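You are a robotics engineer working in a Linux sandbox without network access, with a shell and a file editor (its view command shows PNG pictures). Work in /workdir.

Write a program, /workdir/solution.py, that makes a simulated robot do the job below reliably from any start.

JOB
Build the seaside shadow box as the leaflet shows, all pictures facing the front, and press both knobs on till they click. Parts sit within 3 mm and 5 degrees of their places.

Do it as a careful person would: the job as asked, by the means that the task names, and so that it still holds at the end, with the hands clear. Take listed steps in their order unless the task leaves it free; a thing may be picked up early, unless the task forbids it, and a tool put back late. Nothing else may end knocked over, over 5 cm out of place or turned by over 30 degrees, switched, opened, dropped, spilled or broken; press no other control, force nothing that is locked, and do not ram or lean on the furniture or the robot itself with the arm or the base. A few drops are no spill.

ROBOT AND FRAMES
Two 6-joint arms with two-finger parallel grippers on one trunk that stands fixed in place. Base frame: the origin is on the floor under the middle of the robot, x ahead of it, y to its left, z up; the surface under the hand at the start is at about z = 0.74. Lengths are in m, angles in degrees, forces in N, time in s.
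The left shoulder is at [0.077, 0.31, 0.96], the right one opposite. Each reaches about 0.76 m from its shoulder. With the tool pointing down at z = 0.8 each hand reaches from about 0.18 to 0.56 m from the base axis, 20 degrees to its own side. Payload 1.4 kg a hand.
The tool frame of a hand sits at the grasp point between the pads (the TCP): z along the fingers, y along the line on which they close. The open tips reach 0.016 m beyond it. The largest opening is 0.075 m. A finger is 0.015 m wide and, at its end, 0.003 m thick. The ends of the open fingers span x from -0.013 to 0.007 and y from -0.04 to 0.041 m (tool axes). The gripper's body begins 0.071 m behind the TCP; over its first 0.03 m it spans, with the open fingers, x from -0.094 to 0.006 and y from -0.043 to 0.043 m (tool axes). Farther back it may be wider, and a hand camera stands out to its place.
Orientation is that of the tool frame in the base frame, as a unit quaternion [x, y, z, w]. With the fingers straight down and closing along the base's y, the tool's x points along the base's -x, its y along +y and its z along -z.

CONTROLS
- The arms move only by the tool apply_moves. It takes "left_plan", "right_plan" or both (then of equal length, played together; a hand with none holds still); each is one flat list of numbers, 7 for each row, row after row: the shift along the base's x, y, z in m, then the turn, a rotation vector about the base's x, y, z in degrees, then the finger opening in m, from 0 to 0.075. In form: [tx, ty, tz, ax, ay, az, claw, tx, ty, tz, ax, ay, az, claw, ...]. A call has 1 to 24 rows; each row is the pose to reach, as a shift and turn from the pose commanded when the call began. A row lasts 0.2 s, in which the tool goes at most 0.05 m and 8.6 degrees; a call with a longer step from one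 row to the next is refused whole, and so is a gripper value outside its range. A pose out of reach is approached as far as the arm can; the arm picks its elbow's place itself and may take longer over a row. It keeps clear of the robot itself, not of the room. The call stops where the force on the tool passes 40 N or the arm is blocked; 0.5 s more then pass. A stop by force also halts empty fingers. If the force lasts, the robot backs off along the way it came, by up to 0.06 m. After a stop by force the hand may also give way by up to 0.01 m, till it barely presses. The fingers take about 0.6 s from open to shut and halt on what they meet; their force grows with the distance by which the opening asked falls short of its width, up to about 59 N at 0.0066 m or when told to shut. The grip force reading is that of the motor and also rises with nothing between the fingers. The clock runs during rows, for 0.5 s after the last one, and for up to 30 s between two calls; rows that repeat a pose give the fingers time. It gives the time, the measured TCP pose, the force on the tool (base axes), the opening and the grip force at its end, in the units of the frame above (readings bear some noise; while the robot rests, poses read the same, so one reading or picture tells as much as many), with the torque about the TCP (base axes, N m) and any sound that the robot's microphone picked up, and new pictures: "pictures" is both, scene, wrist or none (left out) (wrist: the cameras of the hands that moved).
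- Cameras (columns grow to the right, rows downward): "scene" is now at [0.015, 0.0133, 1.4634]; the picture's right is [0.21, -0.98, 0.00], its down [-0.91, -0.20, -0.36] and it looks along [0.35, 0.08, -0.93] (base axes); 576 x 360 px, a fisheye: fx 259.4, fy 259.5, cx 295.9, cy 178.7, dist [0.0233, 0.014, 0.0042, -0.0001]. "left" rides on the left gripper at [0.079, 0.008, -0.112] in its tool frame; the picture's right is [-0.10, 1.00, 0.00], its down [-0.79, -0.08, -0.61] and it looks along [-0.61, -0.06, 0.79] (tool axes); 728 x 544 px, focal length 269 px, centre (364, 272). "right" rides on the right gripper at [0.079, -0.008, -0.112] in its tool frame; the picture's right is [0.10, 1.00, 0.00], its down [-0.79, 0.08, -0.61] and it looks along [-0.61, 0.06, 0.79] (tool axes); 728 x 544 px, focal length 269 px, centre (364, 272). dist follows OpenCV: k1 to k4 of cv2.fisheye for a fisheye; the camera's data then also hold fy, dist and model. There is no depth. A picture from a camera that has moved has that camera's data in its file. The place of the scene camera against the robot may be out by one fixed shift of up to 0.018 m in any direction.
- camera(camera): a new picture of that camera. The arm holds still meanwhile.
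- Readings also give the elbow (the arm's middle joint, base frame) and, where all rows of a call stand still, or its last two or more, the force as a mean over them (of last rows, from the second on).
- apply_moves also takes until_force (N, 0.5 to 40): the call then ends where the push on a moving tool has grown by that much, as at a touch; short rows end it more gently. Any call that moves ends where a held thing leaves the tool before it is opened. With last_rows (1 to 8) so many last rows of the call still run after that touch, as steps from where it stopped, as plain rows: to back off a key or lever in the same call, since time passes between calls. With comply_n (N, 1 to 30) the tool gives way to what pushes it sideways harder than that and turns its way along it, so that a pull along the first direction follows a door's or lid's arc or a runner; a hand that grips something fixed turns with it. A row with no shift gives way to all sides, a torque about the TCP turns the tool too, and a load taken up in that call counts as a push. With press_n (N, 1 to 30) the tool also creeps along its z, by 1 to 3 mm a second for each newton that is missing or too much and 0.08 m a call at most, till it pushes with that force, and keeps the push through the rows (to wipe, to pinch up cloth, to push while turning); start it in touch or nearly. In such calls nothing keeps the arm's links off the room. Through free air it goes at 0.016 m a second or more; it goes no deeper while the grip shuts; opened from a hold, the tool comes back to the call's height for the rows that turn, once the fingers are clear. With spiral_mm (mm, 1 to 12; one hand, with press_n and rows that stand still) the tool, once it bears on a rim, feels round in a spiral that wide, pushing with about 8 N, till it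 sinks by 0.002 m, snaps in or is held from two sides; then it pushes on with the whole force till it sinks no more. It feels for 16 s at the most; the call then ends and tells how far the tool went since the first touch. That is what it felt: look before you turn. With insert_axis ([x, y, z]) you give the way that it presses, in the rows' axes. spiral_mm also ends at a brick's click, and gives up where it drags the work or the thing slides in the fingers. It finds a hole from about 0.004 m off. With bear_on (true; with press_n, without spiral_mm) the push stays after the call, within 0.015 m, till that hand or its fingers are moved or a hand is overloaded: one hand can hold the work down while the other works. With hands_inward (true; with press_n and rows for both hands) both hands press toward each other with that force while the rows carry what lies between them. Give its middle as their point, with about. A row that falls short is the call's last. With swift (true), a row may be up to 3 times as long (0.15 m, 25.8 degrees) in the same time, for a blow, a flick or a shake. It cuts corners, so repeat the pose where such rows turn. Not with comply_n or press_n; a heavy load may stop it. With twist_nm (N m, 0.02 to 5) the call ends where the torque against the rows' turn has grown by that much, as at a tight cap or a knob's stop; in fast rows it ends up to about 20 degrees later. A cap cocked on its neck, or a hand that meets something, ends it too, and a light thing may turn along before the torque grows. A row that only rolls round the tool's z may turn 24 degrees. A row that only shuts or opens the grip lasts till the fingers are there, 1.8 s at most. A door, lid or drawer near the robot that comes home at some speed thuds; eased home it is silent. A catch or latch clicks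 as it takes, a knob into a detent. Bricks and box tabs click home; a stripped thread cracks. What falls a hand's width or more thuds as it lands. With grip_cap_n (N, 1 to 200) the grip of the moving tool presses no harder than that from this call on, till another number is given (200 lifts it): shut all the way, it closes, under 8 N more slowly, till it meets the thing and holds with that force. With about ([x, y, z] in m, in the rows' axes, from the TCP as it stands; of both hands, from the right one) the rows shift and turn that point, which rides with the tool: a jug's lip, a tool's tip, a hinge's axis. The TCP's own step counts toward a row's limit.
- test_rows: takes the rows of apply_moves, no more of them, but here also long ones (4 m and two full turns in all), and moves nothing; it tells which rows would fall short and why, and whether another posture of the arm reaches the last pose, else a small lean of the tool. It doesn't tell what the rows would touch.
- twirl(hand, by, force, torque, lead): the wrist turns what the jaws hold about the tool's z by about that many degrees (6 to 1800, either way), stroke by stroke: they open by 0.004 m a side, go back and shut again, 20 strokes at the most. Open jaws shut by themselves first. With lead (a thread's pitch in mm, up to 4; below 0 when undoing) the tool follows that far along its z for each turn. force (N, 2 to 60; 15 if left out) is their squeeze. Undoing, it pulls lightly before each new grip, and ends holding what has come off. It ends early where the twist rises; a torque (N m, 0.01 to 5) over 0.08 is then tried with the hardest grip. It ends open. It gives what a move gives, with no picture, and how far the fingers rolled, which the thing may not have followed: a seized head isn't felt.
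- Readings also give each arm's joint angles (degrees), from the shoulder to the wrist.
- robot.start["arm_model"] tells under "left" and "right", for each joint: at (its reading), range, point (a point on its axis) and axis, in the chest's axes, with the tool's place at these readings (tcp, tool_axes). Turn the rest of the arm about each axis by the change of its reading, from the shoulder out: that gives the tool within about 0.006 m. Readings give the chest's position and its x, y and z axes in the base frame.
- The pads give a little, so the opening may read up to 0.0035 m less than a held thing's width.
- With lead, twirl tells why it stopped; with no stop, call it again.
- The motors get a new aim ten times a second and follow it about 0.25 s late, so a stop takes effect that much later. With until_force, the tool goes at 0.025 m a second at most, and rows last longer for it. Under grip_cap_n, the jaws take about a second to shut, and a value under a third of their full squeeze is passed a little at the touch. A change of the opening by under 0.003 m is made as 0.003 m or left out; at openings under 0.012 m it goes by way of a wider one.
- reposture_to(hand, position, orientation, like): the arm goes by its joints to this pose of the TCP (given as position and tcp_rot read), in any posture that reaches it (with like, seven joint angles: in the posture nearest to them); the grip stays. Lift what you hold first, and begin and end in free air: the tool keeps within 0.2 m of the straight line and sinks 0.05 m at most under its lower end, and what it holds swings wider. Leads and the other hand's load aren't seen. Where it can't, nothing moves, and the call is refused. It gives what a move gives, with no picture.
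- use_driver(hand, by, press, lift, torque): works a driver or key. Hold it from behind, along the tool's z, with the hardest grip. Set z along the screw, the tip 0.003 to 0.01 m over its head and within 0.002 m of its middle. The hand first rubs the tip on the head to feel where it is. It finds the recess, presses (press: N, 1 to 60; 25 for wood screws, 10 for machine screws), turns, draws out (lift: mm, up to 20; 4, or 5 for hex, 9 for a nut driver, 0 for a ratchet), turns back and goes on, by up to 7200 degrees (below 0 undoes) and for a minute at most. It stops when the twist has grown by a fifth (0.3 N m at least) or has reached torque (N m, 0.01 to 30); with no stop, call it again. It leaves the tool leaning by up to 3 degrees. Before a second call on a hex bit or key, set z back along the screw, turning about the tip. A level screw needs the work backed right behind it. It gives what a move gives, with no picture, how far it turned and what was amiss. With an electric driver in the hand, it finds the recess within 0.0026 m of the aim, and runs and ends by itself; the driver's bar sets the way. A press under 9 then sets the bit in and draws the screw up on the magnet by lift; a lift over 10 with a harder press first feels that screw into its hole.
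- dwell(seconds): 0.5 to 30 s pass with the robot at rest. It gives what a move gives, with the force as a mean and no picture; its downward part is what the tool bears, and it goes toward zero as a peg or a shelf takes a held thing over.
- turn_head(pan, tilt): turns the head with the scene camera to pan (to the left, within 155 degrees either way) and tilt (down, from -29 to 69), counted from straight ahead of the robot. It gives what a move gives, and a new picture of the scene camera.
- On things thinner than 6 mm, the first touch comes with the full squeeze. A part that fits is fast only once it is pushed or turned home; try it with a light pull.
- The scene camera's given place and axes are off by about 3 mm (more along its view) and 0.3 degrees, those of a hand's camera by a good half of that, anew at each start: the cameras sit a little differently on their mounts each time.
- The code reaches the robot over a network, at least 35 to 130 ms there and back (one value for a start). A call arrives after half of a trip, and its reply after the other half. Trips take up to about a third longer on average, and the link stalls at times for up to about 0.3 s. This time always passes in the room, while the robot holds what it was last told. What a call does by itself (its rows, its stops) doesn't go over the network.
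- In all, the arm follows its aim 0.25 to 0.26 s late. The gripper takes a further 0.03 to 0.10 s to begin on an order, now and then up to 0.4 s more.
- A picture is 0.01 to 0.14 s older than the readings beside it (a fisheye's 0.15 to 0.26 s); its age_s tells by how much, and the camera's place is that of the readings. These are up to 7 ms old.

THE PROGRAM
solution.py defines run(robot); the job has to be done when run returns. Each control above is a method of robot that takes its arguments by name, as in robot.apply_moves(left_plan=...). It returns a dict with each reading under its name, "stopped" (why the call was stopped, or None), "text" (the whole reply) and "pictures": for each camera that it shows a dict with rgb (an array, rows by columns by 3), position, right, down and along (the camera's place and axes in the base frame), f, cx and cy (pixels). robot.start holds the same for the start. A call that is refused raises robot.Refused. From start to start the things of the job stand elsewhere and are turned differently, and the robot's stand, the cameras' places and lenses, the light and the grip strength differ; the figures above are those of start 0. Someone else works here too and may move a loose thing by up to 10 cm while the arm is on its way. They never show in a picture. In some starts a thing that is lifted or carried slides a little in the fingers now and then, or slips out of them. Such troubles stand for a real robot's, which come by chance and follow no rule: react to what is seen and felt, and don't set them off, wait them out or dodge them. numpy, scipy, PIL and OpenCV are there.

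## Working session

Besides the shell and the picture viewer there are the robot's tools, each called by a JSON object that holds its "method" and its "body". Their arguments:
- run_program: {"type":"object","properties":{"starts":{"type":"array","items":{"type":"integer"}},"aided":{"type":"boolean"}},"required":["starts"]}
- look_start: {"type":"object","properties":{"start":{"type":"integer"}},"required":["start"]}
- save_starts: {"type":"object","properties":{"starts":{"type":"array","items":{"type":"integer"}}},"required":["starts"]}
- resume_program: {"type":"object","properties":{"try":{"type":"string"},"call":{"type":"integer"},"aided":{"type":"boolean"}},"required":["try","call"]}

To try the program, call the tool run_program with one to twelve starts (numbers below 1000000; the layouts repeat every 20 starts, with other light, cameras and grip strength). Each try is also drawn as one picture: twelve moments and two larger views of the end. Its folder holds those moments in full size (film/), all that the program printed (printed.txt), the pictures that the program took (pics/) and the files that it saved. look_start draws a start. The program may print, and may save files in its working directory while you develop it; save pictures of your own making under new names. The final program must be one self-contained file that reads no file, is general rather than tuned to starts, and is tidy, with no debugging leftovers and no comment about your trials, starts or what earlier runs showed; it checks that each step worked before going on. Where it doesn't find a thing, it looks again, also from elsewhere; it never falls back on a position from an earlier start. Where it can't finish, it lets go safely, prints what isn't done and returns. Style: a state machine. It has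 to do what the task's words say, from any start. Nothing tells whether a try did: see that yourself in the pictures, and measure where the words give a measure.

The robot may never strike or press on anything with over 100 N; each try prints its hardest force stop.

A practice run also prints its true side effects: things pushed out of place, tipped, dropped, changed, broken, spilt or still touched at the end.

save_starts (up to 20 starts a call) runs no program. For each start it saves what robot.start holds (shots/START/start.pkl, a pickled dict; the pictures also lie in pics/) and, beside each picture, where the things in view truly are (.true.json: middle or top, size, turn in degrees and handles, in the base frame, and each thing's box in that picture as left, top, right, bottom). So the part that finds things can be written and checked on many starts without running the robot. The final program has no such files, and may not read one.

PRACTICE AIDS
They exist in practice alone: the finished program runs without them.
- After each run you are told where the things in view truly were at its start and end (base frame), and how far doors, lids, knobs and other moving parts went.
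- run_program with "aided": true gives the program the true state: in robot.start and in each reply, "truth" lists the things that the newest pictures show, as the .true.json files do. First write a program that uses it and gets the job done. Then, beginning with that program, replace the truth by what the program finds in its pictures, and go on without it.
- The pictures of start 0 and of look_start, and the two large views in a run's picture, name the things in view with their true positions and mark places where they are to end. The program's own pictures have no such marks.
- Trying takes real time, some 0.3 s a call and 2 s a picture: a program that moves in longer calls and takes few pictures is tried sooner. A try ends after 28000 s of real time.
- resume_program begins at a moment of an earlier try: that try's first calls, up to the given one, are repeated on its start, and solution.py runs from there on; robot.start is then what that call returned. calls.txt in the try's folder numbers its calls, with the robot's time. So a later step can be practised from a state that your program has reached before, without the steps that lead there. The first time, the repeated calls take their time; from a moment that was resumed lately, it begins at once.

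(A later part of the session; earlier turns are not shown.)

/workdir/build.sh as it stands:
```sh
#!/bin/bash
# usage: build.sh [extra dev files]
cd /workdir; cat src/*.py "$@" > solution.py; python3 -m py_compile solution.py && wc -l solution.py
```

```bash
cd /workdir && cat src/80_job.py
```

```text
# ---------------------------------------------------------------------------
# The job, as a state machine: each state does one step and returns the next
# ---------------------------------------------------------------------------
class Job(Crew):
    """Builds the parts in, one after the other."""
    PECKS = ((0, 0), (0, 0), (0, 1.2), (0, -1.2), (2, 0), (-2, 0))
    MOST_STATES, MOST_TROUBLES, MOST_PINCHES = 60, 5, 5

    def __init__(self, robot):
        super().__init__(robot)
        self.todo, self.borrowed, self.eyes, self.pinched = list(self.kit.parts), {}, [], []
        self.states = self.troubles = self.misses = self.clicks = self.shifts = 0
        self.part = self.grip = self.lift = self.fitting = self.mover = self.goal = None
        self.stand, self.shaken = np.eye(4), False

    def run(self):
        state = self.survey
        while state is not None:
            self.states += 1
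            try:
                state = state()
            except (Trouble, self.robot.Refused) as trouble:
                print(f"Trouble: {trouble}.")
                self.troubles += 1
                state = self.recover if self.troubles <= self.MOST_TROUBLES + 2 else self.give_up

    def spent(self):
        """Whether the present part has taken too many steps, or has given too much trouble."""
        return self.states > self.MOST_STATES or self.troubles > self.MOST_TROUBLES

    def clicked(self):
        """Whether a click has been heard since the present part was picked up."""
        return self.fitting.arm.clicks > self.clicks

    def leaning(self, most=1.8 * MM):
        """The finished cutouts that lean in their sockets, so that their tops are off by more than a distance."""
        return [part for part in self.kit.cutouts if part not in self.todo and part.sway() > most]

    def pinches(self):
        """The ways in which a hand can get at a leaning cutout, each as cost, grip, lift, cutout and side."""
        return [(*option, part, side) for part in self.leaning() if self.pinched.count(part) < self.MOST_PINCHES
                for side in self.arms for option in self.plan.pick_options(part, grips=part.crowns, side=side)
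                if np.isfinite(option[0])]

    def survey(self):
        """Finds everything with the scene camera; what stays hidden is sought with the hands' cameras."""
        kit = self.kit
        self.park(*self.arms.values())
        known = [thing for thing in kit.things() if thing.parent is None and thing is not kit.leaflet]
        for view in self.views():
            if known:
                for thing in known:
                    self.belief.loosen(thing, flat(2, 0.1 if thing in kit.knobs else 1))
                matches = self.study(view, known[0])
                kit.unknown += [thing for thing in known if not witnessed(matches, thing).seen]
                known = []
            kit.seek_unknown(view)
            if not kit.unknown:
                return self.choose if self.plan.homes else self.calibrate
        raise Trouble("not in sight: " + ", ".join(thing.name for thing in kit.unknown))

    def calibrate(self):
        """Each hand looks at its board and at the box, which tells how its joints are off."""
        boards = self.kit.boards
        for arm in reversed(self.arms.values()):
            self.park(self.other(arm))
            for thing in (boards[arm.side], self.kit.box):
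                if self.visit(arm, self.plan.overlooks(arm, thing.pose()[:3, 3])):
                    self.find_fingers(arm, self.sight(arm, thing))
        self.plan.homes = {board: board.pose() for board in boards.values()}
        return self.choose

    def choose(self):
        """Decides what has to be done before the next part can be built in."""
        if self.held():
            part = self.held()
            fits = np.isfinite(self.plan.seat_option(part, part.local, BRUSH)[0])
            slid = not within(inverse(part.local), self.grip, 0.012, 8)
            if self.spent() or self.misses > 1 or (slid and not fits):
                return self.put_back
            return self.carry if fits else self.make_way
        if self.spent():
            return self.give_up
        if not self.todo:
            return self.tidy
        if self.pinches():
            return self.straighten
        if self.shifts < 5 and not within(self.kit.box.pose(), self.stand, 0.015, 8):
            return self.arrange
        if self.shaken and self.todo[0] in (self.kit.parts[len(self.kit.cutouts)], self.kit.lid):
            return self.review
        return self.prepare

    def arrange(self):
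        """Sends the box to where all the remaining parts can be built in, unless it stands well enough."""
        box = self.kit.box
        inertia = 3 + 2 * self.shifts + len(self.kit.with_riders(box))
        self.stand, self.mover, self.goal = box.pose(), box, self.plan.box_goal(self.todo, inertia)
        if self.goal is None:
            return self.choose
        self.shifts += 1
        return self.drag

    def prepare(self):
        """Chooses the grip for the next part. Its board is drawn nearer first if it is hard to reach."""
        part = self.part = self.todo[0]
        if np.isinf(self.plan.pick_costs(part, 6.5).min()):
            self.mover, self.goal = part.board, self.plan.board_goal(part.board, self.todo)
            if self.goal is not None:
                return self.drag
            if np.isinf(self.plan.pick_costs(part).min()):
                raise Trouble(f"the {part.name} cannot be reached")
        choice = self.plan.grip_for(part)
        if choice is None:
            return self.make_way
        self.grip, self.lift = choice
        return self.pick

    def make_way(self):
        """Sends the box to another place, since the next part cannot be built in where it stands."""
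        self.mover, self.goal = self.kit.box, self.plan.box_goal(self.todo)
        if self.goal is not None:
            return self.drag
        if self.held():
            return self.put_back
        raise Trouble(f"there is no place for the box at which the {self.todo[0].name} goes in")

    def drag(self):
        """Slides the box or a board over the table toward its goal."""
        thing, belief = self.mover, self.belief
        passengers = [part for part in self.kit.loose() if self.kit.lies_on(thing, part.pose()[:3, 3])]
        if thing is self.kit.box:
            self.shaken = True
        else:
            self.borrowed.setdefault(thing, thing.pose())
        with belief.riding(passengers, thing):
            haul = self.plan.haul(thing, self.plan.track(thing, self.goal))
            if haul is None:
                raise Trouble(f"the {thing.name} cannot be gripped")
            arm, grip, thickness, count = haul
            self.park(self.other(arm))
            if not self.take_hold(arm, thing, grip, 0.035, thickness, thickness + PICK_GAP):
                return self.choose
            track, held = self.plan.track(thing, self.goal)[:count], inverse(thing.pose()) @ arm.pose()
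            try:
                arm.tow(track, held, thing.mesh.footprint())
            finally:
                belief.put(thing, None, levelled(arm.pose() @ inverse(held)), flat(6, 4))
        arm.jaws(thickness + PICK_GAP)
        arm.rise(0.035)
        self.sight(arm, thing)
        return self.choose

    def pick(self):
        """Takes a part and lifts it clear, also of the deck. One that already stands in its seat is only set right."""
        part, kit = self.part, self.kit
        arm, base = self.arms[part.side], part.parent
        opening = self.plan.opening(part, part.pose() @ self.grip, self.lift)
        if not self.take_hold(arm, part, self.grip, self.lift, part.thickness, opening):
            return self.choose
        forward = max(DECK_EDGE + 0.02 - apply(part.pose(), part.skin[:, :3])[:, 0].min(), 0) * (base is None)
        if base is None:
            part.holder = inverse(part.board.pose()) @ shift(x=forward) @ part.pose()
        if base is kit.box:
            seat = min((part.seat @ turned for turned in part.turns), key=lambda T: gap(T, part.local)[1])
            self.fitting, self.eyes = Fitting(arm, part, base, seat, part.entry, self.lift), [arm]
        self.todo, self.misses = [part] + [other for other in self.todo if other is not part], 0
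        self.belief.attach(part, arm.tool)
        self.loosen_in_hand(part, (0.3, 3, 0.3), (3, 0.5, 3))
        centred = sigmas(0.15, (2, 0, 3) if part in kit.knobs else (1, 0, 0.2))
        self.belief.steer(part, inverse(self.grip), inverse(part.local) @ shift(*PINCH), slice(1, 6, 2), centred)
        if base is kit.box:
            return self.insert
        self.clicks = arm.clicks
        arm.glide([shift(x, 0, part.depth + z) @ arm.pose() for x, z in ((0, 0.012), (forward, 0.018))], pace=0.004)
        self.belief.loosen(part.board, flat(1, 0.5))
        self.check_grip(arm, part)
        return self.choose

    def check_grip(self, arm, part):
        if not arm.holds(part.thickness):
            raise Trouble(f"the {part.name} has slipped out of the fingers")

    def carry(self):
        """Brings the part above its seat."""
        part = self.held()
        arm = self.arms[part.side]
        _, seat, hover = self.plan.seat_option(part, part.local, BRUSH)
        fitting = self.fitting = Fitting(arm, part, self.kit.box, seat, part.entry, hover)
        heights = np.arange(hover, (PIN_TOP + 14) * MM - seat[2, 3], 0.005)
        fitting.hover = max([z for z in heights if arm.solve(fitting.aim(z))[1] > 6], default=hover)
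        if self.hover_over(fitting) and np.isfinite(self.plan.seat_option(part, part.local, BRUSH)[0]):
            return self.insert
        return self.choose

    def put_back(self):
        """Brings the part above the place from which it was taken."""
        part = self.held()
        self.fitting = Fitting(self.arms[part.side], part, part.board, part.holder, part.depth, part.depth + 0.03)
        return self.insert if self.hover_over(self.fitting) or self.hover_over(self.fitting) else self.give_up

    def hover_over(self, fitting):
        """Takes the part to where its way down starts and sees how it is held. Tells whether that place still holds."""
        arm, part = fitting.arm, fitting.part
        aimed = fitting.aim(fitting.hover)
        self.travel(arm, shift(z=0.004) @ aimed)
        self.check_grip(arm, part)
        self.sight(arm, fitting.base)
        if not within(fitting.aim(fitting.hover), aimed, 0.015, 6):
            return False
        aside = 0.3 if part in self.kit.knobs else 1.5
        self.loosen_in_hand(part, (aside, 0.05, aside), (0.3, 4, 0.1))
        self.belief.loosen(part, sigmas((0, 0, 4), 0))
        self.eyes = [self.other(arm), arm]
        if not (part.upright and self.post_watcher(fitting)):
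            self.eyes = [arm]
            self.park(self.other(arm))
            if self.check(fitting, self.eyes)[0].missing and not part.upright:
                self.loosen_in_hand(part, (aside, 0.05, aside), (0.3, 14, 0.1))
                if self.check(fitting, self.eyes)[0].missing and fitting.base is self.kit.box:
                    self.misses += 1
                    raise Trouble(f"the {part.name} is not seen in the fingers")
        return within(fitting.aim(fitting.hover), aimed, 0.015, 6)

    def insert(self):
        """Lines the part up just above its socket, grooves or pins, and lowers it home."""
        fitting = self.fitting
        arm, part = fitting.arm, fitting.part
        for offset in self.PECKS:
            if not fitting.engaged():
                fitting.approach()
                for _ in range(3):
                    arm.settle(fitting.aim(fitting.entry + 5 * MM), fitting.foot(), sigmas((2, 2, 2.5), 1.5), 3)
                    error = fitting.errors()
                    self.check_grip(arm, part)
                    self.check(fitting, self.eyes)
                    if np.abs(fitting.errors() - error).max() < 3 * MM:
                        break
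                fitting.enter(offset)
            fitting.lower(offset)
            self.check_grip(arm, part)
            laid_down = fitting.base is not self.kit.box and not part.upright
            if (fitting.guided() or laid_down) and fitting.height() < 0.02:
                return self.release
            self.belief.loosen(fitting.base, flat(1, 0.5))
            self.loosen_in_hand(part, (0.5, 0.1, 0.5), (0.7, 1.5, 0.2))
            self.check(fitting, self.eyes)
            if fitting.seated():
                return self.press if part in self.kit.knobs and fitting.base is self.kit.box else self.release
        if fitting.engaged():
            return self.release
        self.misses += 1
        raise Trouble(f"the {part.name} does not go in")

    def press(self):
        """Presses the held knob on. Without a click it is let go only if it is well down on its pin."""
        fitting = self.fitting
        self.bear_down(fitting.arm.pose(), fitting.foot())
        if not self.clicked() and fitting.height() > 2.5 * MM:
            fitting.approach()
            self.misses += 1
            raise Trouble(f"the {fitting.part.name} has not gone onto its pin")
        return self.release

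    def poke(self):
        """Presses a knob that has not clicked yet with the closed fingertips."""
        arm, knob = self.fitting.arm, self.fitting.part
        hand = pose(matrix=arm.pose()[:3, :3]) @ shift(*-PINCH)

        def above(height):
            return shift(*apply(knob.pose(), (0, 0, knob.height + height))) @ hand

        arm.jaws(0.0)
        for height in (7 * MM, 3 * MM):
            self.check(self.fitting, [arm])
            arm.settle(above(height), PINCH, sigmas(1, 1.5), 4)
        self.bear_down(above(0), PINCH)
        arm.rise(0.02, pace=0.006)
        arm.jaws(knob.thickness + PICK_GAP)
        if not self.clicked():
            raise Trouble(f"the {knob.name} does not click")
        return self.inspect

    def bear_down(self, goal, point):
        """Presses harder and harder until there is a click."""
        arm = self.fitting.arm
        for newtons in (3, 8, 13, 18, 22, 26):
            if not self.clicked():
                arm.push(goal, point, newtons)
        arm.push(goal, point, 1)
        arm.relax()

    def release(self):
        """Lets go of the part and draws back. A cutout is first stood upright, with the strain taken off it."""
        fitting = self.fitting
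        arm, part, height = fitting.arm, fitting.part, max(fitting.height(), 0)
        lift = max(self.lift, fitting.hover if fitting.entry < 0.02 else 0)
        if part in self.kit.cutouts:
            fitting.square()
            arm.relax()
            self.check(fitting, [arm])
            fitting.square()
        opening, upright = self.plan.opening(part, arm.pose(), lift), inverse(fitting.base.pose()) @ fitting.aim(height)
        top_heavy = part in self.kit.cutouts and part.height > 0.05
        for _ in range(self.MOST_PINCHES):
            if top_heavy:
                fitting.cage(upright)
            arm.jaws(opening)
            self.belief.put(part, fitting.base, shift(z=height / 2) @ fitting.seat,
                            sigmas((0.5, 0.5, 1.5 + height / MM / 2), (1.5, 1, 0.7)))
            self.belief.loosen(fitting.base, flat(1, 0.5))
            if not (top_heavy and self.check(fitting, [arm])[0].seen and part.sway() > 1.8 * MM):
                break
        self.shaken = True
        arm.rise(lift, pace=0.006)
        return self.inspect

    def inspect(self):
        """Checks that the part sits in its place."""
        fitting, kit = self.fitting, self.kit
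        part = fitting.part
        if part in kit.knobs and self.clicked():
            return self.tick_off(fitting.seat)
        matches = self.check(fitting, self.eyes)
        if any(match.missing for match in matches) and not any(match.clear for match in matches):
            self.belief.loosen(part, sigmas((1, 1, 10), (2, 3, 1)))
            if not any(match.seen for match in self.check(fitting, self.eyes)):
                if part in kit.knobs:
                    self.belief.attach(part, None)
                    kit.unknown.append(part)
                raise Trouble(f"the {part.name} is not seen in its place")
        if fitting.base is not kit.box:
            if not part.upright:
                self.belief.attach(part, None)
            return self.choose
        if part in kit.knobs and fitting.engaged():
            return self.poke
        lean = np.degrees(rotation_vector(inverse(fitting.seat) @ part.local)[0]) if part in kit.cutouts else 0
        standing = fitting.seat @ turn("x", np.clip(lean, -5, 5))
        if not within(part.local, standing, 2.5 * MM, 4):
            raise Trouble(f"the {part.name} does not sit right")
        return self.tick_off(standing)

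    def tick_off(self, place):
        """The present part is done; it has this pose in the box."""
        self.belief.put(self.fitting.part, self.kit.box, place, IN_SLOT)
        self.todo.remove(self.fitting.part)
        self.states = self.troubles = 0
        return self.choose

    def review(self):
        """Looks down into the box to see which cutouts lean. The box's place is then weighed anew."""
        arm, box = self.arms[self.todo[0].side], self.kit.box
        self.shaken, self.stand = False, np.eye(4)
        self.park(self.other(arm))
        if self.visit(arm, self.plan.overlooks(arm, box.pose()[:3, 3], 0.24, 1.0)):
            view = self.sight(arm, box)
            for cutout in self.kit.cutouts:
                self.fit_lean(view, cutout)
        return self.choose

    def straighten(self):
        """Chooses a hand and a grip with which to stand a leaning cutout upright again."""
        _, self.grip, self.lift, self.part, self.part.side = min(self.pinches(), key=by_first)
        self.pinched.append(self.part)
        return self.pick

    def tidy(self):
        """Pushes back a board that was pulled far from its place, and draws the hands away."""
        for board, home in self.borrowed.items():
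            if gap(board.pose(), home)[0] > 0.035:
                self.mover, self.goal = board, home
                return self.drag
        self.park(*self.arms.values())
        print("The shadow box is built, and both knobs have clicked.")
        for part in self.leaning(4 * MM):
            print(f"Not done: the {part.name} still leans in its socket.")

    def recover(self):
        """Gets the hands clear after a step went wrong, so that the table can be looked over anew."""
        for arm in self.arms.values():
            part = self.load(arm)
            arm.jaws(arm.opening)
            if part and arm.holds(part.thickness):
                if self.fitting and self.fitting.part is part and self.fitting.engaged():
                    return self.give_up if self.spent() else self.insert
            else:
                self.let_go(arm)
                self.kit.unknown += [part] if part else []
            self.back_off(arm)
        return self.choose if self.spent() else self.survey

    def give_up(self):
        """Sets down what is held, draws the hands away, and tells what is not done."""
        for arm in self.free_first(self.arms.values()) * 2:
            with contextlib.suppress(Trouble, self.robot.Refused):
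                if self.load(arm):
                    self.creep(arm, -0.005, lambda clearance: clearance < 4 * MM)
                self.let_go(arm)
                self.back_off(arm)
                self.park(arm)
        print("Not done: " + (", ".join(part.name for part in self.todo) or "pushing the board back") + ".")


def run(robot):
    Job(robot).run()
```

```bash
cd /workdir && ./build.sh && grep -n -i -E "truth|open\(|pickle|debug|STOP_AT|RESUME" solution.py; python3 -m pyflakes solution.py 2>&1 | head; md5sum solution.py; cp solution.py final_040.py
```

```text
2755 solution.py
python3.13: No module named pyflakes
f793c418736f30e504c88630c1eefe76  solution.py
```

{"method": "run_program", "body": {"starts": [100,101,102,103,104,105,106,107,108,109,110,111]}}

```text
start 100: the program ran to its end; ended at 1130 s after 540 calls; force stops 0; side effects: none; picture: runs/040_start100/film.png
truly, at the start (base frame, m): shadow box frame middle [0.357, -0.117, 0.8], turned 119.0 degrees; surf cutout middle [0.278, 0.306, 0.76], turned -92.0 degrees; beach hut cutout middle [0.274, 0.159, 0.77], turned -92.0 degrees; boat cutout middle [0.329, 0.157, 0.778], turned -92.0 degrees; wave cutout middle [0.333, 0.304, 0.765], turned -92.0 degrees; pier cutout middle [0.394, 0.315, 0.778], turned -92.0 degrees; lighthouse cutout middle [0.389, 0.145, 0.791], turned -92.0 degrees; big wheel cutout middle [0.391, 0.225, 0.791], turned -92.0 degrees; striped side panel middle [0.468, 0.304, 0.792], turned -92.0 degrees; striped side panel middle [0.465, 0.172, 0.792], turned -92.0 degrees; sky panel middle [0.501, -0.369, 0.792], turned -91.0 degrees; clear pane middle [0.446, -0.368, 0.792], turned -91.0 degrees; top frame middle [0.303, -0.344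, 0.77], turned 141.0 degrees; corner knob middle [0.301, -0.481, 0.756], turned 65.0 degrees; corner knob middle [0.463, -0.497, 0.756], turned 167.0 degrees; cutout board middle [0.382, 0.241, 0.75], turned -92.0 degrees
truly, at the end (base frame, m): shadow box frame middle [0.332, -0.057, 0.8], turned 38.0 degrees; surf cutout middle [0.354, -0.086, 0.766], turned 38.0 degrees; beach hut cutout middle [0.314, -0.093, 0.776], turned 38.0 degrees; boat cutout middle [0.373, -0.047, 0.784], turned 37.0 degrees; wave cutout middle [0.331, -0.057, 0.771], turned 37.0 degrees; pier cutout middle [0.295, -0.062, 0.784], turned 37.0 degrees; lighthouse cutout middle [0.357, -0.012, 0.797], turned 37.0 degrees; big wheel cutout middle [0.313, -0.025, 0.797], turned 38.0 degrees; striped side panel middle [0.397, -0.007, 0.798], turned 128.0 degrees; striped side panel middle [0.267, -0.108, 0.798], turned -52.0 degrees; sky panel middle [0.298, -0.013, 0.798], turned 38.0 degrees; clear pane middle [0.366, -0.102, 0.798], turned 38.0 degrees; top frame middle [0.332, -0.058, 0.858], turned -142.0 degrees; corner knob middle [0.301, -0.15, 0.859], turned -167.0 degrees; corner knob middle [0.362, 0.035, 0.859], turned -96.0 degrees; panel board middle [0.385, -0.396, 0.75], turned -91.0 degrees
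The shadow box is built, and both knobs have clicked.

start 101: the program ran to its end; ended at 1186 s after 580 calls; force stops 0; side effects: none; picture: runs/040_start101/film.png
truly, at the start (base frame, m): shadow box frame middle [0.528, -0.14, 0.8], turned -23.0 degrees; surf cutout middle [0.389, 0.238, 0.76], turned -92.0 degrees; beach hut cutout middle [0.384, 0.092, 0.77], turned -92.0 degrees; boat cutout middle [0.439, 0.09, 0.778], turned -92.0 degrees; wave cutout middle [0.444, 0.237, 0.765], turned -92.0 degrees; pier cutout middle [0.504, 0.248, 0.778], turned -92.0 degrees; lighthouse cutout middle [0.499, 0.078, 0.791], turned -92.0 degrees; big wheel cutout middle [0.501, 0.158, 0.791], turned -92.0 degrees; striped side panel middle [0.579, 0.236, 0.792], turned -92.0 degrees; striped side panel middle [0.575, 0.105, 0.792], turned -92.0 degrees; sky panel middle [0.594, -0.396, 0.792], turned -83.0 degrees; clear pane middle [0.539, -0.402, 0.792], turned -83.0 degrees; top frame middle [0.409, -0.392, 0.769], turned -29.0 degrees; corner knob middle [0.411, -0.553, 0.756], turned -83.0 degrees; corner knob middle [0.46, -0.538, 0.756], turned 110.0 degrees; panel board middle [0.483, -0.439, 0.75], turned -83.0 degrees
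truly, at the end (base frame, m): shadow box frame middle [0.396, -0.052, 0.8], turned -1.0 degrees; surf cutout middle [0.396, -0.087, 0.766], turned 0.0 degrees; beach hut cutout middle [0.36, -0.068, 0.776], turned 0.0 degrees; boat cutout middle [0.434, -0.069, 0.784], turned -1.0 degrees; wave cutout middle [0.396, -0.051, 0.771], turned -1.0 degrees; pier cutout middle [0.364, -0.032, 0.784], turned 0.0 degrees; lighthouse cutout middle [0.444, -0.031, 0.797], turned 0.0 degrees; big wheel cutout middle [0.4, -0.015, 0.797], turned 0.0 degrees; striped side panel middle [0.478, -0.052, 0.798], turned -91.0 degrees; striped side panel middle [0.313, -0.051, 0.798], turned -91.0 degrees; sky panel middle [0.397, 0.005, 0.798], turned -1.0 degrees; clear pane middle [0.395, -0.108, 0.798], turned -1.0 degrees; top frame middle [0.396, -0.051, 0.858], turned -1.0 degrees; corner knob middle [0.315, -0.105, 0.859], turned 5.0 degrees; panel board middle [0.483, -0.439, 0.75], turned -83.0 degrees
The shadow box is built, and both knobs have clicked.

start 102: the program ran to its end; ended at 1131 s after 554 calls; force stops 0; side effects: none; picture: runs/040_start102/film.png
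truly, at the start (base frame, m): shadow box frame middle [0.378, -0.082, 0.8], turned -69.0 degrees; surf cutout middle [0.231, 0.247, 0.76], turned -88.0 degrees; beach hut cutout middle [0.236, 0.1, 0.77], turned -88.0 degrees; boat cutout middle [0.291, 0.102, 0.778], turned -88.0 degrees; wave cutout middle [0.286, 0.249, 0.765], turned -88.0 degrees; pier cutout middle [0.346, 0.264, 0.778], turned -88.0 degrees; lighthouse cutout middle [0.351, 0.094, 0.791], turned -88.0 degrees; big wheel cutout middle [0.349, 0.174, 0.791], turned -88.0 degrees; striped side panel middle [0.421, 0.257, 0.792], turned -88.0 degrees; striped side panel middle [0.425, 0.125, 0.792], turned -88.0 degrees; sky panel middle [0.456, -0.392, 0.792], turned -92.0 degrees; clear pane middle [0.401, -0.39, 0.792], turned -92.0 degrees; top frame middle [0.294, -0.301, 0.761], turned -179.0 degrees; corner knob middle [0.309, -0.524, 0.756], turned -21.0 degrees; corner knob middle [0.417, -0.527, 0.756], turned -94.0 degrees; cutout board middle [0.338, 0.188, 0.75], turned -88.0 degrees
truly, at the end (base frame, m): shadow box frame middle [0.313, -0.079, 0.8], turned 15.0 degrees; surf cutout middle [0.322, -0.114, 0.766], turned 15.0 degrees; beach hut cutout middle [0.283, -0.104, 0.776], turned 15.0 degrees; boat cutout middle [0.354, -0.086, 0.784], turned 14.0 degrees; wave cutout middle [0.313, -0.078, 0.771], turned 15.0 degrees; pier cutout middle [0.278, -0.069, 0.784], turned 15.0 degrees; lighthouse cutout middle [0.355, -0.046, 0.797], turned 14.0 degrees; big wheel cutout middle [0.308, -0.042, 0.797], turned 15.0 degrees; striped side panel middle [0.393, -0.059, 0.798], turned -75.0 degrees; striped side panel middle [0.234, -0.1, 0.798], turned -75.0 degrees; sky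 panel middle [0.299, -0.025, 0.798], turned 15.0 degrees; clear pane middle [0.328, -0.134, 0.798], turned 15.0 degrees; top frame middle [0.313, -0.079, 0.858], turned -165.0 degrees; corner knob middle [0.249, -0.152, 0.859], turned -7.0 degrees; corner knob middle [0.377, -0.006, 0.859], turned 161.0 degrees; panel board middle [0.34, -0.417, 0.75], turned -92.0 degrees
The shadow box is built, and both knobs have clicked.

start 103: the program ran to its end; ended at 1062 s after 534 calls; force stops 0; side effects: none; picture: runs/040_start103/film.png
truly, at the start (base frame, m): shadow box frame middle [0.444, -0.122, 0.8], turned -64.0 degrees; surf cutout middle [0.292, 0.251, 0.76], turned -89.0 degrees; beach hut cutout middle [0.295, 0.104, 0.77], turned -89.0 degrees; boat cutout middle [0.35, 0.105, 0.778], turned -89.0 degrees; wave cutout middle [0.347, 0.252, 0.765], turned -89.0 degrees; pier cutout middle [0.407, 0.267, 0.778], turned -89.0 degrees; lighthouse cutout middle [0.41, 0.097, 0.791], turned -89.0 degrees; big wheel cutout middle [0.409, 0.177, 0.791], turned -89.0 degrees; striped side panel middle [0.482, 0.259, 0.792], turned -89.0 degrees; striped side panel middle [0.485, 0.127, 0.792], turned -89.0 degrees; sky panel middle [0.475, -0.415, 0.792], turned -92.0 degrees; clear pane middle [0.42, -0.413, 0.792], turned -92.0 degrees; top frame middle [0.26, -0.4, 0.768], turned -23.0 degrees; corner knob middle [0.298, -0.55, 0.756], turned 102.0 degrees; corner knob middle [0.349, -0.563, 0.756], turned 125.0 degrees; cutout board middle [0.398, 0.191, 0.75], turned -89.0 degrees
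truly, at the end (base frame, m): shadow box frame middle [0.315, -0.064, 0.8], turned 0.0 degrees; surf cutout middle [0.315, -0.1, 0.766], turned 0.0 degrees; boat cutout middle [0.354, -0.081, 0.784], turned 0.0 degrees; wave cutout middle [0.316, -0.063, 0.771], turned 0.0 degrees; lighthouse cutout middle [0.363, -0.043, 0.797], turned 0.0 degrees; big wheel cutout middle [0.319, -0.027, 0.797], turned 0.0 degrees; striped side panel middle [0.398, -0.064, 0.798], turned -90.0 degrees; striped side panel middle [0.233, -0.064, 0.798], turned -90.0 degrees; sky panel middle [0.315, -0.008, 0.798], turned 0.0 degrees; clear pane middle [0.315, -0.12, 0.798], turned 0.0 degrees; top frame middle [0.316, -0.064, 0.858], turned 0.0 degrees; corner knob middle [0.235, -0.118, 0.859], turned 131.0 degrees; corner knob middle [0.396, -0.009, 0.859], turned 36.0 degrees; panel board middle [0.359, -0.441, 0.75], turned -92.0 degrees; cutout board middle [0.398, 0.191, 0.75], turned -89.0 degrees; red tape gun middle [0.399, -0.778, 0.769], turned 0.0 degrees
The shadow box is built, and both knobs have clicked.

start 104: the program ran to its end; ended at 766 s after 374 calls; force stops 0; side effects: none; picture: runs/040_start104/film.png
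truly, at the start (base frame, m): shadow box frame middle [0.462, 0.087, 0.8], turned -83.0 degrees; surf cutout middle [0.344, 0.413, 0.76], turned -91.0 degrees; beach hut cutout middle [0.341, 0.266, 0.77], turned -91.0 degrees; boat cutout middle [0.396, 0.265, 0.778], turned -91.0 degrees; wave cutout middle [0.399, 0.412, 0.765], turned -91.0 degrees; pier cutout middle [0.459, 0.423, 0.778], turned -91.0 degrees; lighthouse cutout middle [0.456, 0.253, 0.791], turned -91.0 degrees; big wheel cutout middle [0.458, 0.333, 0.791], turned -91.0 degrees; striped side panel middle [0.534, 0.413, 0.792], turned -91.0 degrees; striped side panel middle [0.531, 0.281, 0.792], turned -91.0 degrees; sky panel middle [0.521, -0.202, 0.792], turned -91.0 degrees; clear pane middle [0.466, -0.201, 0.792], turned -91.0 degrees; top frame middle [0.298, -0.136, 0.764], turned -105.0 degrees; corner knob middle [0.318, -0.333, 0.756], turned -91.0 degrees; corner knob middle [0.383, -0.335, 0.756], turned -91.0 degrees; cutout board middle [0.448, 0.349, 0.75], turned -91.0 degrees
truly, at the end (base frame, m): shadow box frame middle [0.364, 0.058, 0.8], turned -113.0 degrees; surf cutout middle [0.332, 0.073, 0.766], turned -113.0 degrees; beach hut cutout middle [0.363, 0.098, 0.776], turned -113.0 degrees; boat cutout middle [0.334, 0.03, 0.784], turned -113.0 degrees; wave cutout middle [0.365, 0.058, 0.771], turned -113.0 degrees; pier cutout middle [0.395, 0.081, 0.784], turned -113.0 degrees; lighthouse cutout middle [0.427, -0.02, 0.75], turned -117.0 degrees; big wheel cutout middle [0.458, 0.333, 0.791], turned -91.0 degrees; striped side panel middle [0.535, 0.413, 0.792], turned -91.0 degrees; striped side panel middle [0.532, 0.281, 0.792], turned -91.0 degrees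; sky panel middle [0.521, -0.202, 0.792], turned -91.0 degrees; clear pane middle [0.466, -0.201, 0.792], turned -91.0 degrees; top frame middle [0.298, -0.136, 0.764], turned -105.0 degrees; corner knob middle [0.318, -0.333, 0.756], turned -91.0 degrees; corner knob middle [0.383, -0.335, 0.756], turned -91.0 degrees; red tape gun middle [0.449, -0.577, 0.769], turned 0.0 degrees
Trouble: the lighthouse does not sit right.
Trouble: the fingers closed to 0.0 mm on the lighthouse.
Trouble: the fingers closed to 0.0 mm on the lighthouse.
Trouble: the fingers closed to 0.0 mm on the lighthouse.
Trouble: the fingers closed to 0.0 mm on the lighthouse.
Trouble: the fingers closed to 0.0 mm on the lighthouse.
Not done: lighthouse, big wheel, left side panel, right side panel, sky, pane, top frame, front knob, back knob.

start 105: the program ran to its end; ended at 1188 s after 581 calls; force stops 0; side effects: none; picture: runs/040_start105/film.png
truly, at the start (base frame, m): shadow box frame middle [0.423, -0.071, 0.8], turned 174.0 degrees; surf cutout middle [0.278, 0.316, 0.76], turned -91.0 degrees; beach hut cutout middle [0.277, 0.169, 0.77], turned -91.0 degrees; boat cutout middle [0.332, 0.168, 0.778], turned -91.0 degrees; wave cutout middle [0.333, 0.315, 0.765], turned -91.0 degrees; pier cutout middle [0.394, 0.328, 0.778], turned -91.0 degrees; lighthouse cutout middle [0.392, 0.158, 0.791], turned -91.0 degrees; big wheel cutout middle [0.393, 0.238, 0.791], turned -91.0 degrees; striped side panel middle [0.468, 0.318, 0.792], turned -91.0 degrees; striped side panel middle [0.467, 0.186, 0.792], turned -91.0 degrees; sky panel middle [0.501, -0.283, 0.792], turned -84.0 degrees; clear pane middle [0.447, -0.288, 0.792], turned -84.0 degrees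; top frame middle [0.251, -0.322, 0.763], turned 96.0 degrees; corner knob middle [0.305, -0.455, 0.756], turned -33.0 degrees; corner knob middle [0.38, -0.431, 0.756], turned -84.0 degrees; cutout board middle [0.383, 0.253, 0.75], turned -91.0 degrees
truly, at the end (base frame, m): shadow box frame middle [0.339, -0.029, 0.8], turned -142.0 degrees; surf cutout middle [0.316, 0.0, 0.766], turned -141.0 degrees; beach hut cutout middle [0.357, 0.007, 0.776], turned -141.0 degrees; boat cutout middle [0.299, -0.039, 0.784], turned -142.0 degrees; wave cutout middle [0.339, -0.029, 0.771], turned -142.0 degrees; pier cutout middle [0.376, -0.024, 0.784], turned -141.0 degrees; lighthouse cutout middle [0.314, -0.075, 0.797], turned -142.0 degrees; big wheel cutout middle [0.359, -0.06, 0.797], turned -142.0 degrees; striped side panel middle [0.275, -0.08, 0.798], turned 128.0 degrees; striped side panel middle [0.403, 0.023, 0.798], turned -52.0 degrees; sky panel middle [0.374, -0.073, 0.798], turned -142.0 degrees; clear pane middle [0.304, 0.015, 0.798], turned -142.0 degrees; top frame middle [0.339, -0.029, 0.858], turned -142.0 degrees; corner knob middle [0.309, -0.121, 0.859], turned 95.0 degrees; corner knob middle [0.368, 0.064, 0.859], turned 44.0 degrees; panel board middle [0.39, -0.324, 0.75], turned -84.0 degrees
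The shadow box is built, and both knobs have clicked.

start 106: the program ran to its end; ended at 1183 s after 566 calls; force stops 0; side effects: none; picture: runs/040_start106/film.png
truly, at the start (base frame, m): shadow box frame middle [0.512, -0.172, 0.8], turned 32.0 degrees; surf cutout middle [0.377, 0.203, 0.76], turned -88.0 degrees; beach hut cutout middle [0.383, 0.056, 0.77], turned -88.0 degrees; boat cutout middle [0.438, 0.059, 0.778], turned -88.0 degrees; wave cutout middle [0.432, 0.205, 0.765], turned -88.0 degrees; pier cutout middle [0.491, 0.221, 0.778], turned -88.0 degrees; lighthouse cutout middle [0.498, 0.051, 0.791], turned -88.0 degrees; big wheel cutout middle [0.495, 0.131, 0.791], turned -88.0 degrees; striped side panel middle [0.567, 0.215, 0.792], turned -88.0 degrees; striped side panel middle [0.572, 0.083, 0.792], turned -88.0 degrees; sky panel middle [0.584, -0.405, 0.792], turned -88.0 degrees; clear pane middle [0.529, -0.407, 0.792], turned -88.0 degrees; top frame middle [0.38, -0.392, 0.766], turned -177.0 degrees; corner knob middle [0.395, -0.567, 0.756], turned 34.0 degrees; corner knob middle [0.437, -0.558, 0.756], turned 23.0 degrees; panel board middle [0.47, -0.439, 0.75], turned -88.0 degrees
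truly, at the end (base frame, m): shadow box frame middle [0.394, -0.085, 0.8], turned -1.0 degrees; surf cutout middle [0.393, -0.122, 0.766], turned -1.0 degrees; beach hut cutout middle [0.358, -0.102, 0.776], turned 0.0 degrees; boat cutout middle [0.432, -0.103, 0.784], turned -1.0 degrees; wave cutout middle [0.394, -0.084, 0.771], turned 0.0 degrees; pier cutout middle [0.362, -0.066, 0.784], turned -1.0 degrees; lighthouse cutout middle [0.442, -0.065, 0.797], turned -1.0 degrees; big wheel cutout middle [0.399, -0.049, 0.797], turned -1.0 degrees; striped side panel middle [0.476, -0.086, 0.798], turned -91.0 degrees; striped side panel middle [0.312, -0.085, 0.798], turned -91.0 degrees; sky panel middle [0.395, -0.029, 0.798], turned 0.0 degrees; clear pane middle [0.394, -0.142, 0.798], turned -1.0 degrees; top frame middle [0.395, -0.086, 0.858], turned 179.0 degrees; corner knob middle [0.313, -0.139, 0.859], turned -67.0 degrees; panel board middle [0.47, -0.439, 0.75], turned -88.0 degrees
Trouble: the box is not in sight.
Trouble: the surf is not in sight.
The shadow box is built, and both knobs have clicked.

start 107: the program ran to its end; ended at 1117 s after 524 calls; force stops 0; side effects: none; picture: runs/040_start107/film.png
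truly, at the start (base frame, m): shadow box frame middle [0.385, -0.056, 0.8], turned 139.0 degrees; surf cutout middle [0.233, 0.314, 0.76], turned -87.0 degrees; beach hut cutout middle [0.24, 0.167, 0.77], turned -87.0 degrees; boat cutout middle [0.295, 0.17, 0.778], turned -87.0 degrees; wave cutout middle [0.288, 0.316, 0.765], turned -87.0 degrees; pier cutout middle [0.347, 0.332, 0.778], turned -87.0 degrees; lighthouse cutout middle [0.355, 0.162, 0.791], turned -87.0 degrees; big wheel cutout middle [0.351, 0.242, 0.791], turned -87.0 degrees; striped side panel middle [0.422, 0.327, 0.792], turned -87.0 degrees; striped side panel middle [0.429, 0.195, 0.792], turned -87.0 degrees; sky panel middle [0.433, -0.337, 0.792], turned -83.0 degrees; clear pane middle [0.379, -0.343, 0.792], turned -83.0 degrees; top frame middle [0.238, -0.275, 0.761], turned 172.0 degrees; corner knob middle [0.276, -0.491, 0.756], turned -63.0 degrees; corner knob middle [0.315, -0.487, 0.756], turned -83.0 degrees; cutout board middle [0.341, 0.257, 0.75], turned -87.0 degrees
truly, at the end (base frame, m): shadow box frame middle [0.314, -0.016, 0.8], turned 37.0 degrees; surf cutout middle [0.336, -0.045, 0.766], turned 36.0 degrees; beach hut cutout middle [0.296, -0.051, 0.776], turned 37.0 degrees; boat cutout middle [0.355, -0.007, 0.784], turned 37.0 degrees; wave cutout middle [0.314, -0.015, 0.771], turned 37.0 degrees; pier cutout middle [0.277, -0.02, 0.784], turned 37.0 degrees; lighthouse cutout middle [0.34, 0.03, 0.797], turned 37.0 degrees; big wheel cutout middle [0.295, 0.016, 0.797], turned 37.0 degrees; striped side panel middle [0.38, 0.033, 0.798], turned 127.0 degrees; striped side panel middle [0.248, -0.066, 0.798], turned -53.0 degrees; sky panel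 middle [0.281, 0.029, 0.798], turned 37.0 degrees; clear pane middle [0.347, -0.061, 0.798], turned 37.0 degrees; top frame middle [0.314, -0.016, 0.858], turned -143.0 degrees; corner knob middle [0.346, 0.076, 0.859], turned 94.0 degrees; corner knob middle [0.282, -0.108, 0.859], turned 43.0 degrees; panel board middle [0.323, -0.38, 0.75], turned -83.0 degrees
The shadow box is built, and both knobs have clicked.

start 108: the program ran to its end; ended at 1060 s after 534 calls; force stops 0; side effects: none; picture: runs/040_start108/film.png
truly, at the start (base frame, m): shadow box frame middle [0.475, 0.075, 0.8], turned -93.0 degrees; surf cutout middle [0.331, 0.394, 0.76], turned -92.0 degrees; beach hut cutout middle [0.326, 0.247, 0.77], turned -92.0 degrees; boat cutout middle [0.381, 0.245, 0.778], turned -92.0 degrees; wave cutout middle [0.386, 0.392, 0.765], turned -92.0 degrees; pier cutout middle [0.447, 0.403, 0.778], turned -92.0 degrees; lighthouse cutout middle [0.44, 0.233, 0.791], turned -92.0 degrees; big wheel cutout middle [0.443, 0.313, 0.791], turned -92.0 degrees; striped side panel middle [0.521, 0.391, 0.792], turned -92.0 degrees; striped side panel middle [0.516, 0.259, 0.792], turned -92.0 degrees; sky panel middle [0.557, -0.223, 0.792], turned -91.0 degrees; clear pane middle [0.502, -0.223, 0.792], turned -91.0 degrees; top frame middle [0.36, -0.192, 0.769], turned 129.0 degrees; corner knob middle [0.355, -0.356, 0.756], turned -91.0 degrees; corner knob middle [0.515, -0.339, 0.756], turned -171.0 degrees; panel board middle [0.442, -0.252, 0.75], turned -91.0 degrees
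truly, at the end (base frame, m): shadow box frame middle [0.346, 0.06, 0.8], turned -92.0 degrees; surf cutout middle [0.309, 0.061, 0.766], turned -92.0 degrees; beach hut cutout middle [0.33, 0.097, 0.776], turned -92.0 degrees; boat cutout middle [0.328, 0.023, 0.784], turned -92.0 degrees; wave cutout middle [0.347, 0.06, 0.771], turned -92.0 degrees; pier cutout middle [0.366, 0.091, 0.784], turned -92.0 degrees; lighthouse cutout middle [0.365, 0.011, 0.797], turned -92.0 degrees; big wheel cutout middle [0.382, 0.055, 0.797], turned -92.0 degrees; striped side panel middle [0.343, -0.022, 0.798], turned 178.0 degrees; striped side panel middle [0.348, 0.143, 0.798], turned -2.0 degrees; sky panel middle [0.402, 0.058, 0.798], turned -92.0 degrees; clear pane middle [0.289, 0.061, 0.798], turned -92.0 degrees; top frame middle [0.346, 0.06, 0.858], turned -92.0 degrees; corner knob middle [0.293, 0.142, 0.859], turned 148.0 degrees; red tape gun middle [0.449, -0.577, 0.769], turned 0.0 degrees; cutout board middle [0.434, 0.328, 0.75], turned -92.0 degrees
truly, parts that move: brown carton left bottom flap turns from 90 (shut) to 0 (open) degrees: 0 at the start, 0 to 0 on the way, 0 at the end
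The shadow box is built, and both knobs have clicked.

start 109: the program ran to its end; ended at 1113 s after 536 calls; force stops 0; side effects: none; picture: runs/040_start109/film.png
truly, at the start (base frame, m): shadow box frame middle [0.456, -0.013, 0.8], turned -132.0 degrees; surf cutout middle [0.33, 0.399, 0.76], turned -89.0 degrees; beach hut cutout middle [0.332, 0.252, 0.77], turned -89.0 degrees; boat cutout middle [0.387, 0.253, 0.778], turned -89.0 degrees; wave cutout middle [0.385, 0.4, 0.765], turned -89.0 degrees; pier cutout middle [0.445, 0.413, 0.778], turned -89.0 degrees; lighthouse cutout middle [0.447, 0.243, 0.791], turned -89.0 degrees; big wheel cutout middle [0.446, 0.323, 0.791], turned -89.0 degrees; striped side panel middle [0.52, 0.405, 0.792], turned -89.0 degrees; striped side panel middle [0.522, 0.273, 0.792], turned -89.0 degrees; sky panel middle [0.539, -0.291, 0.792], turned -92.0 degrees; clear pane middle [0.484, -0.289, 0.792], turned -92.0 degrees; top frame middle [0.351, -0.221, 0.761], turned -179.0 degrees; corner knob middle [0.313, -0.416, 0.756], turned 60.0 degrees; corner knob middle [0.48, -0.417, 0.756], turned 9.0 degrees; panel board middle [0.422, -0.316, 0.75], turned -92.0 degrees
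truly, at the end (base frame, m): shadow box frame middle [0.368, -0.007, 0.8], turned -127.0 degrees; surf cutout middle [0.34, 0.015, 0.766], turned -127.0 degrees; beach hut cutout middle [0.376, 0.032, 0.776], turned -127.0 degrees; boat cutout middle [0.332, -0.027, 0.784], turned -127.0 degrees; wave cutout middle [0.369, -0.007, 0.771], turned -127.0 degrees; pier cutout middle [0.403, 0.008, 0.784], turned -127.0 degrees; lighthouse cutout middle [0.356, -0.057, 0.797], turned -127.0 degrees; big wheel cutout middle [0.396, -0.032, 0.797], turned -127.0 degrees; striped side panel middle [0.319, -0.072, 0.798], turned 143.0 degrees; striped side panel middle [0.418, 0.06, 0.798], turned -37.0 degrees; sky panel middle [0.413, -0.041, 0.798], turned -127.0 degrees; clear pane middle [0.323, 0.027, 0.798], turned -127.0 degrees; top frame middle [0.368, -0.007, 0.858], turned -127.0 degrees; corner knob middle [0.363, -0.104, 0.859], turned -156.0 degrees; corner knob middle [0.373, 0.091, 0.859], turned 62.0 degrees; cutout board middle [0.436, 0.338, 0.75], turned -89.0 degrees
The shadow box is built, and both knobs have clicked.

start 110: the program ran to its end; ended at 1197 s after 611 calls; force stops 0; side effects: none; picture: runs/040_start110/film.png
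truly, at the start (base frame, m): shadow box frame middle [0.469, -0.1, 0.8], turned 57.0 degrees; surf cutout middle [0.373, 0.266, 0.76], turned -89.0 degrees; beach hut cutout middle [0.375, 0.119, 0.77], turned -89.0 degrees; boat cutout middle [0.43, 0.12, 0.778], turned -89.0 degrees; wave cutout middle [0.428, 0.267, 0.765], turned -89.0 degrees; pier cutout middle [0.488, 0.28, 0.778], turned -89.0 degrees; lighthouse cutout middle [0.49, 0.11, 0.791], turned -89.0 degrees; big wheel cutout middle [0.489, 0.19, 0.791], turned -89.0 degrees; striped side panel middle [0.563, 0.272, 0.792], turned -89.0 degrees; striped side panel middle [0.565, 0.14, 0.792], turned -89.0 degrees; sky panel middle [0.576, -0.397, 0.792], turned -88.0 degrees; clear pane middle [0.521, -0.398, 0.792], turned -88.0 degrees; top frame middle [0.4, -0.326, 0.761], turned 77.0 degrees; corner knob middle [0.379, -0.537, 0.756], turned -88.0 degrees; corner knob middle [0.489, -0.516, 0.756], turned 39.0 degrees; panel board middle [0.461, -0.43, 0.75], turned -88.0 degrees
truly, at the end (base frame, m): shadow box frame middle [0.381, -0.079, 0.8], turned -2.0 degrees; surf cutout middle [0.38, -0.115, 0.766], turned -3.0 degrees; wave cutout middle [0.381, -0.078, 0.771], turned -2.0 degrees; big wheel cutout middle [0.387, -0.043, 0.797], turned -2.0 degrees; striped side panel middle [0.464, -0.083, 0.798], turned -92.0 degrees; striped side panel middle [0.299, -0.076, 0.798], turned -92.0 degrees; top frame middle [0.382, -0.079, 0.858], turned -2.0 degrees; corner knob middle [0.299, -0.13, 0.859], turned 97.0 degrees; panel board middle [0.449, -0.43, 0.75], turned -89.0 degrees
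The shadow box is built, and both knobs have clicked.

start 111: the program ran to its end; ended at 1157 s after 550 calls; force stops 0; side effects: none; picture: runs/040_start111/film.png
truly, at the start (base frame, m): shadow box frame middle [0.479, -0.038, 0.8], turned -143.0 degrees; surf cutout middle [0.331, 0.301, 0.76], turned -86.0 degrees; beach hut cutout middle [0.342, 0.155, 0.77], turned -86.0 degrees; boat cutout middle [0.397, 0.159, 0.778], turned -86.0 degrees; wave cutout middle [0.386, 0.305, 0.765], turned -86.0 degrees; pier cutout middle [0.445, 0.323, 0.778], turned -86.0 degrees; lighthouse cutout middle [0.458, 0.153, 0.791], turned -86.0 degrees; big wheel cutout middle [0.452, 0.233, 0.791], turned -86.0 degrees; striped side panel middle [0.521, 0.319, 0.792], turned -86.0 degrees; striped side panel middle [0.53, 0.188, 0.792], turned -86.0 degrees; sky panel middle [0.55, -0.315, 0.792], turned -88.0 degrees; clear pane middle [0.495, -0.317, 0.792], turned -88.0 degrees; top frame middle [0.368, -0.277, 0.767], turned 148.0 degrees; corner knob middle [0.383, -0.443, 0.756], turned 168.0 degrees; corner knob middle [0.525, -0.453, 0.756], turned 142.0 degrees; cutout board middle [0.441, 0.247, 0.75], turned -86.0 degrees
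truly, at the end (base frame, m): shadow box frame middle [0.376, -0.029, 0.8], turned -135.0 degrees; surf cutout middle [0.351, -0.003, 0.766], turned -135.0 degrees; beach hut cutout middle [0.39, 0.008, 0.776], turned -135.0 degrees; boat cutout middle [0.337, -0.043, 0.784], turned -136.0 degrees; wave cutout middle [0.377, -0.029, 0.771], turned -135.0 degrees; pier cutout middle [0.412, -0.02, 0.784], turned -136.0 degrees; lighthouse cutout middle [0.357, -0.077, 0.797], turned -135.0 degrees; big wheel cutout middle [0.399, -0.058, 0.797], turned -135.0 degrees; striped side panel middle [0.318, -0.087, 0.798], turned -45.0 degrees; striped side panel middle [0.435, 0.028, 0.798], turned -46.0 degrees; sky panel middle [0.415, -0.07, 0.798], turned -135.0 degrees; clear pane middle [0.337, 0.011, 0.798], turned -135.0 degrees; top frame middle [0.377, -0.029, 0.858], turned -135.0 degrees; corner knob middle [0.357, -0.124, 0.859], turned 63.0 degrees; corner knob middle [0.395, 0.066, 0.859], turned -143.0 degrees; panel board middle [0.436, -0.349, 0.75], turned -88.0 degrees
The shadow box is built, and both knobs have clicked.
```

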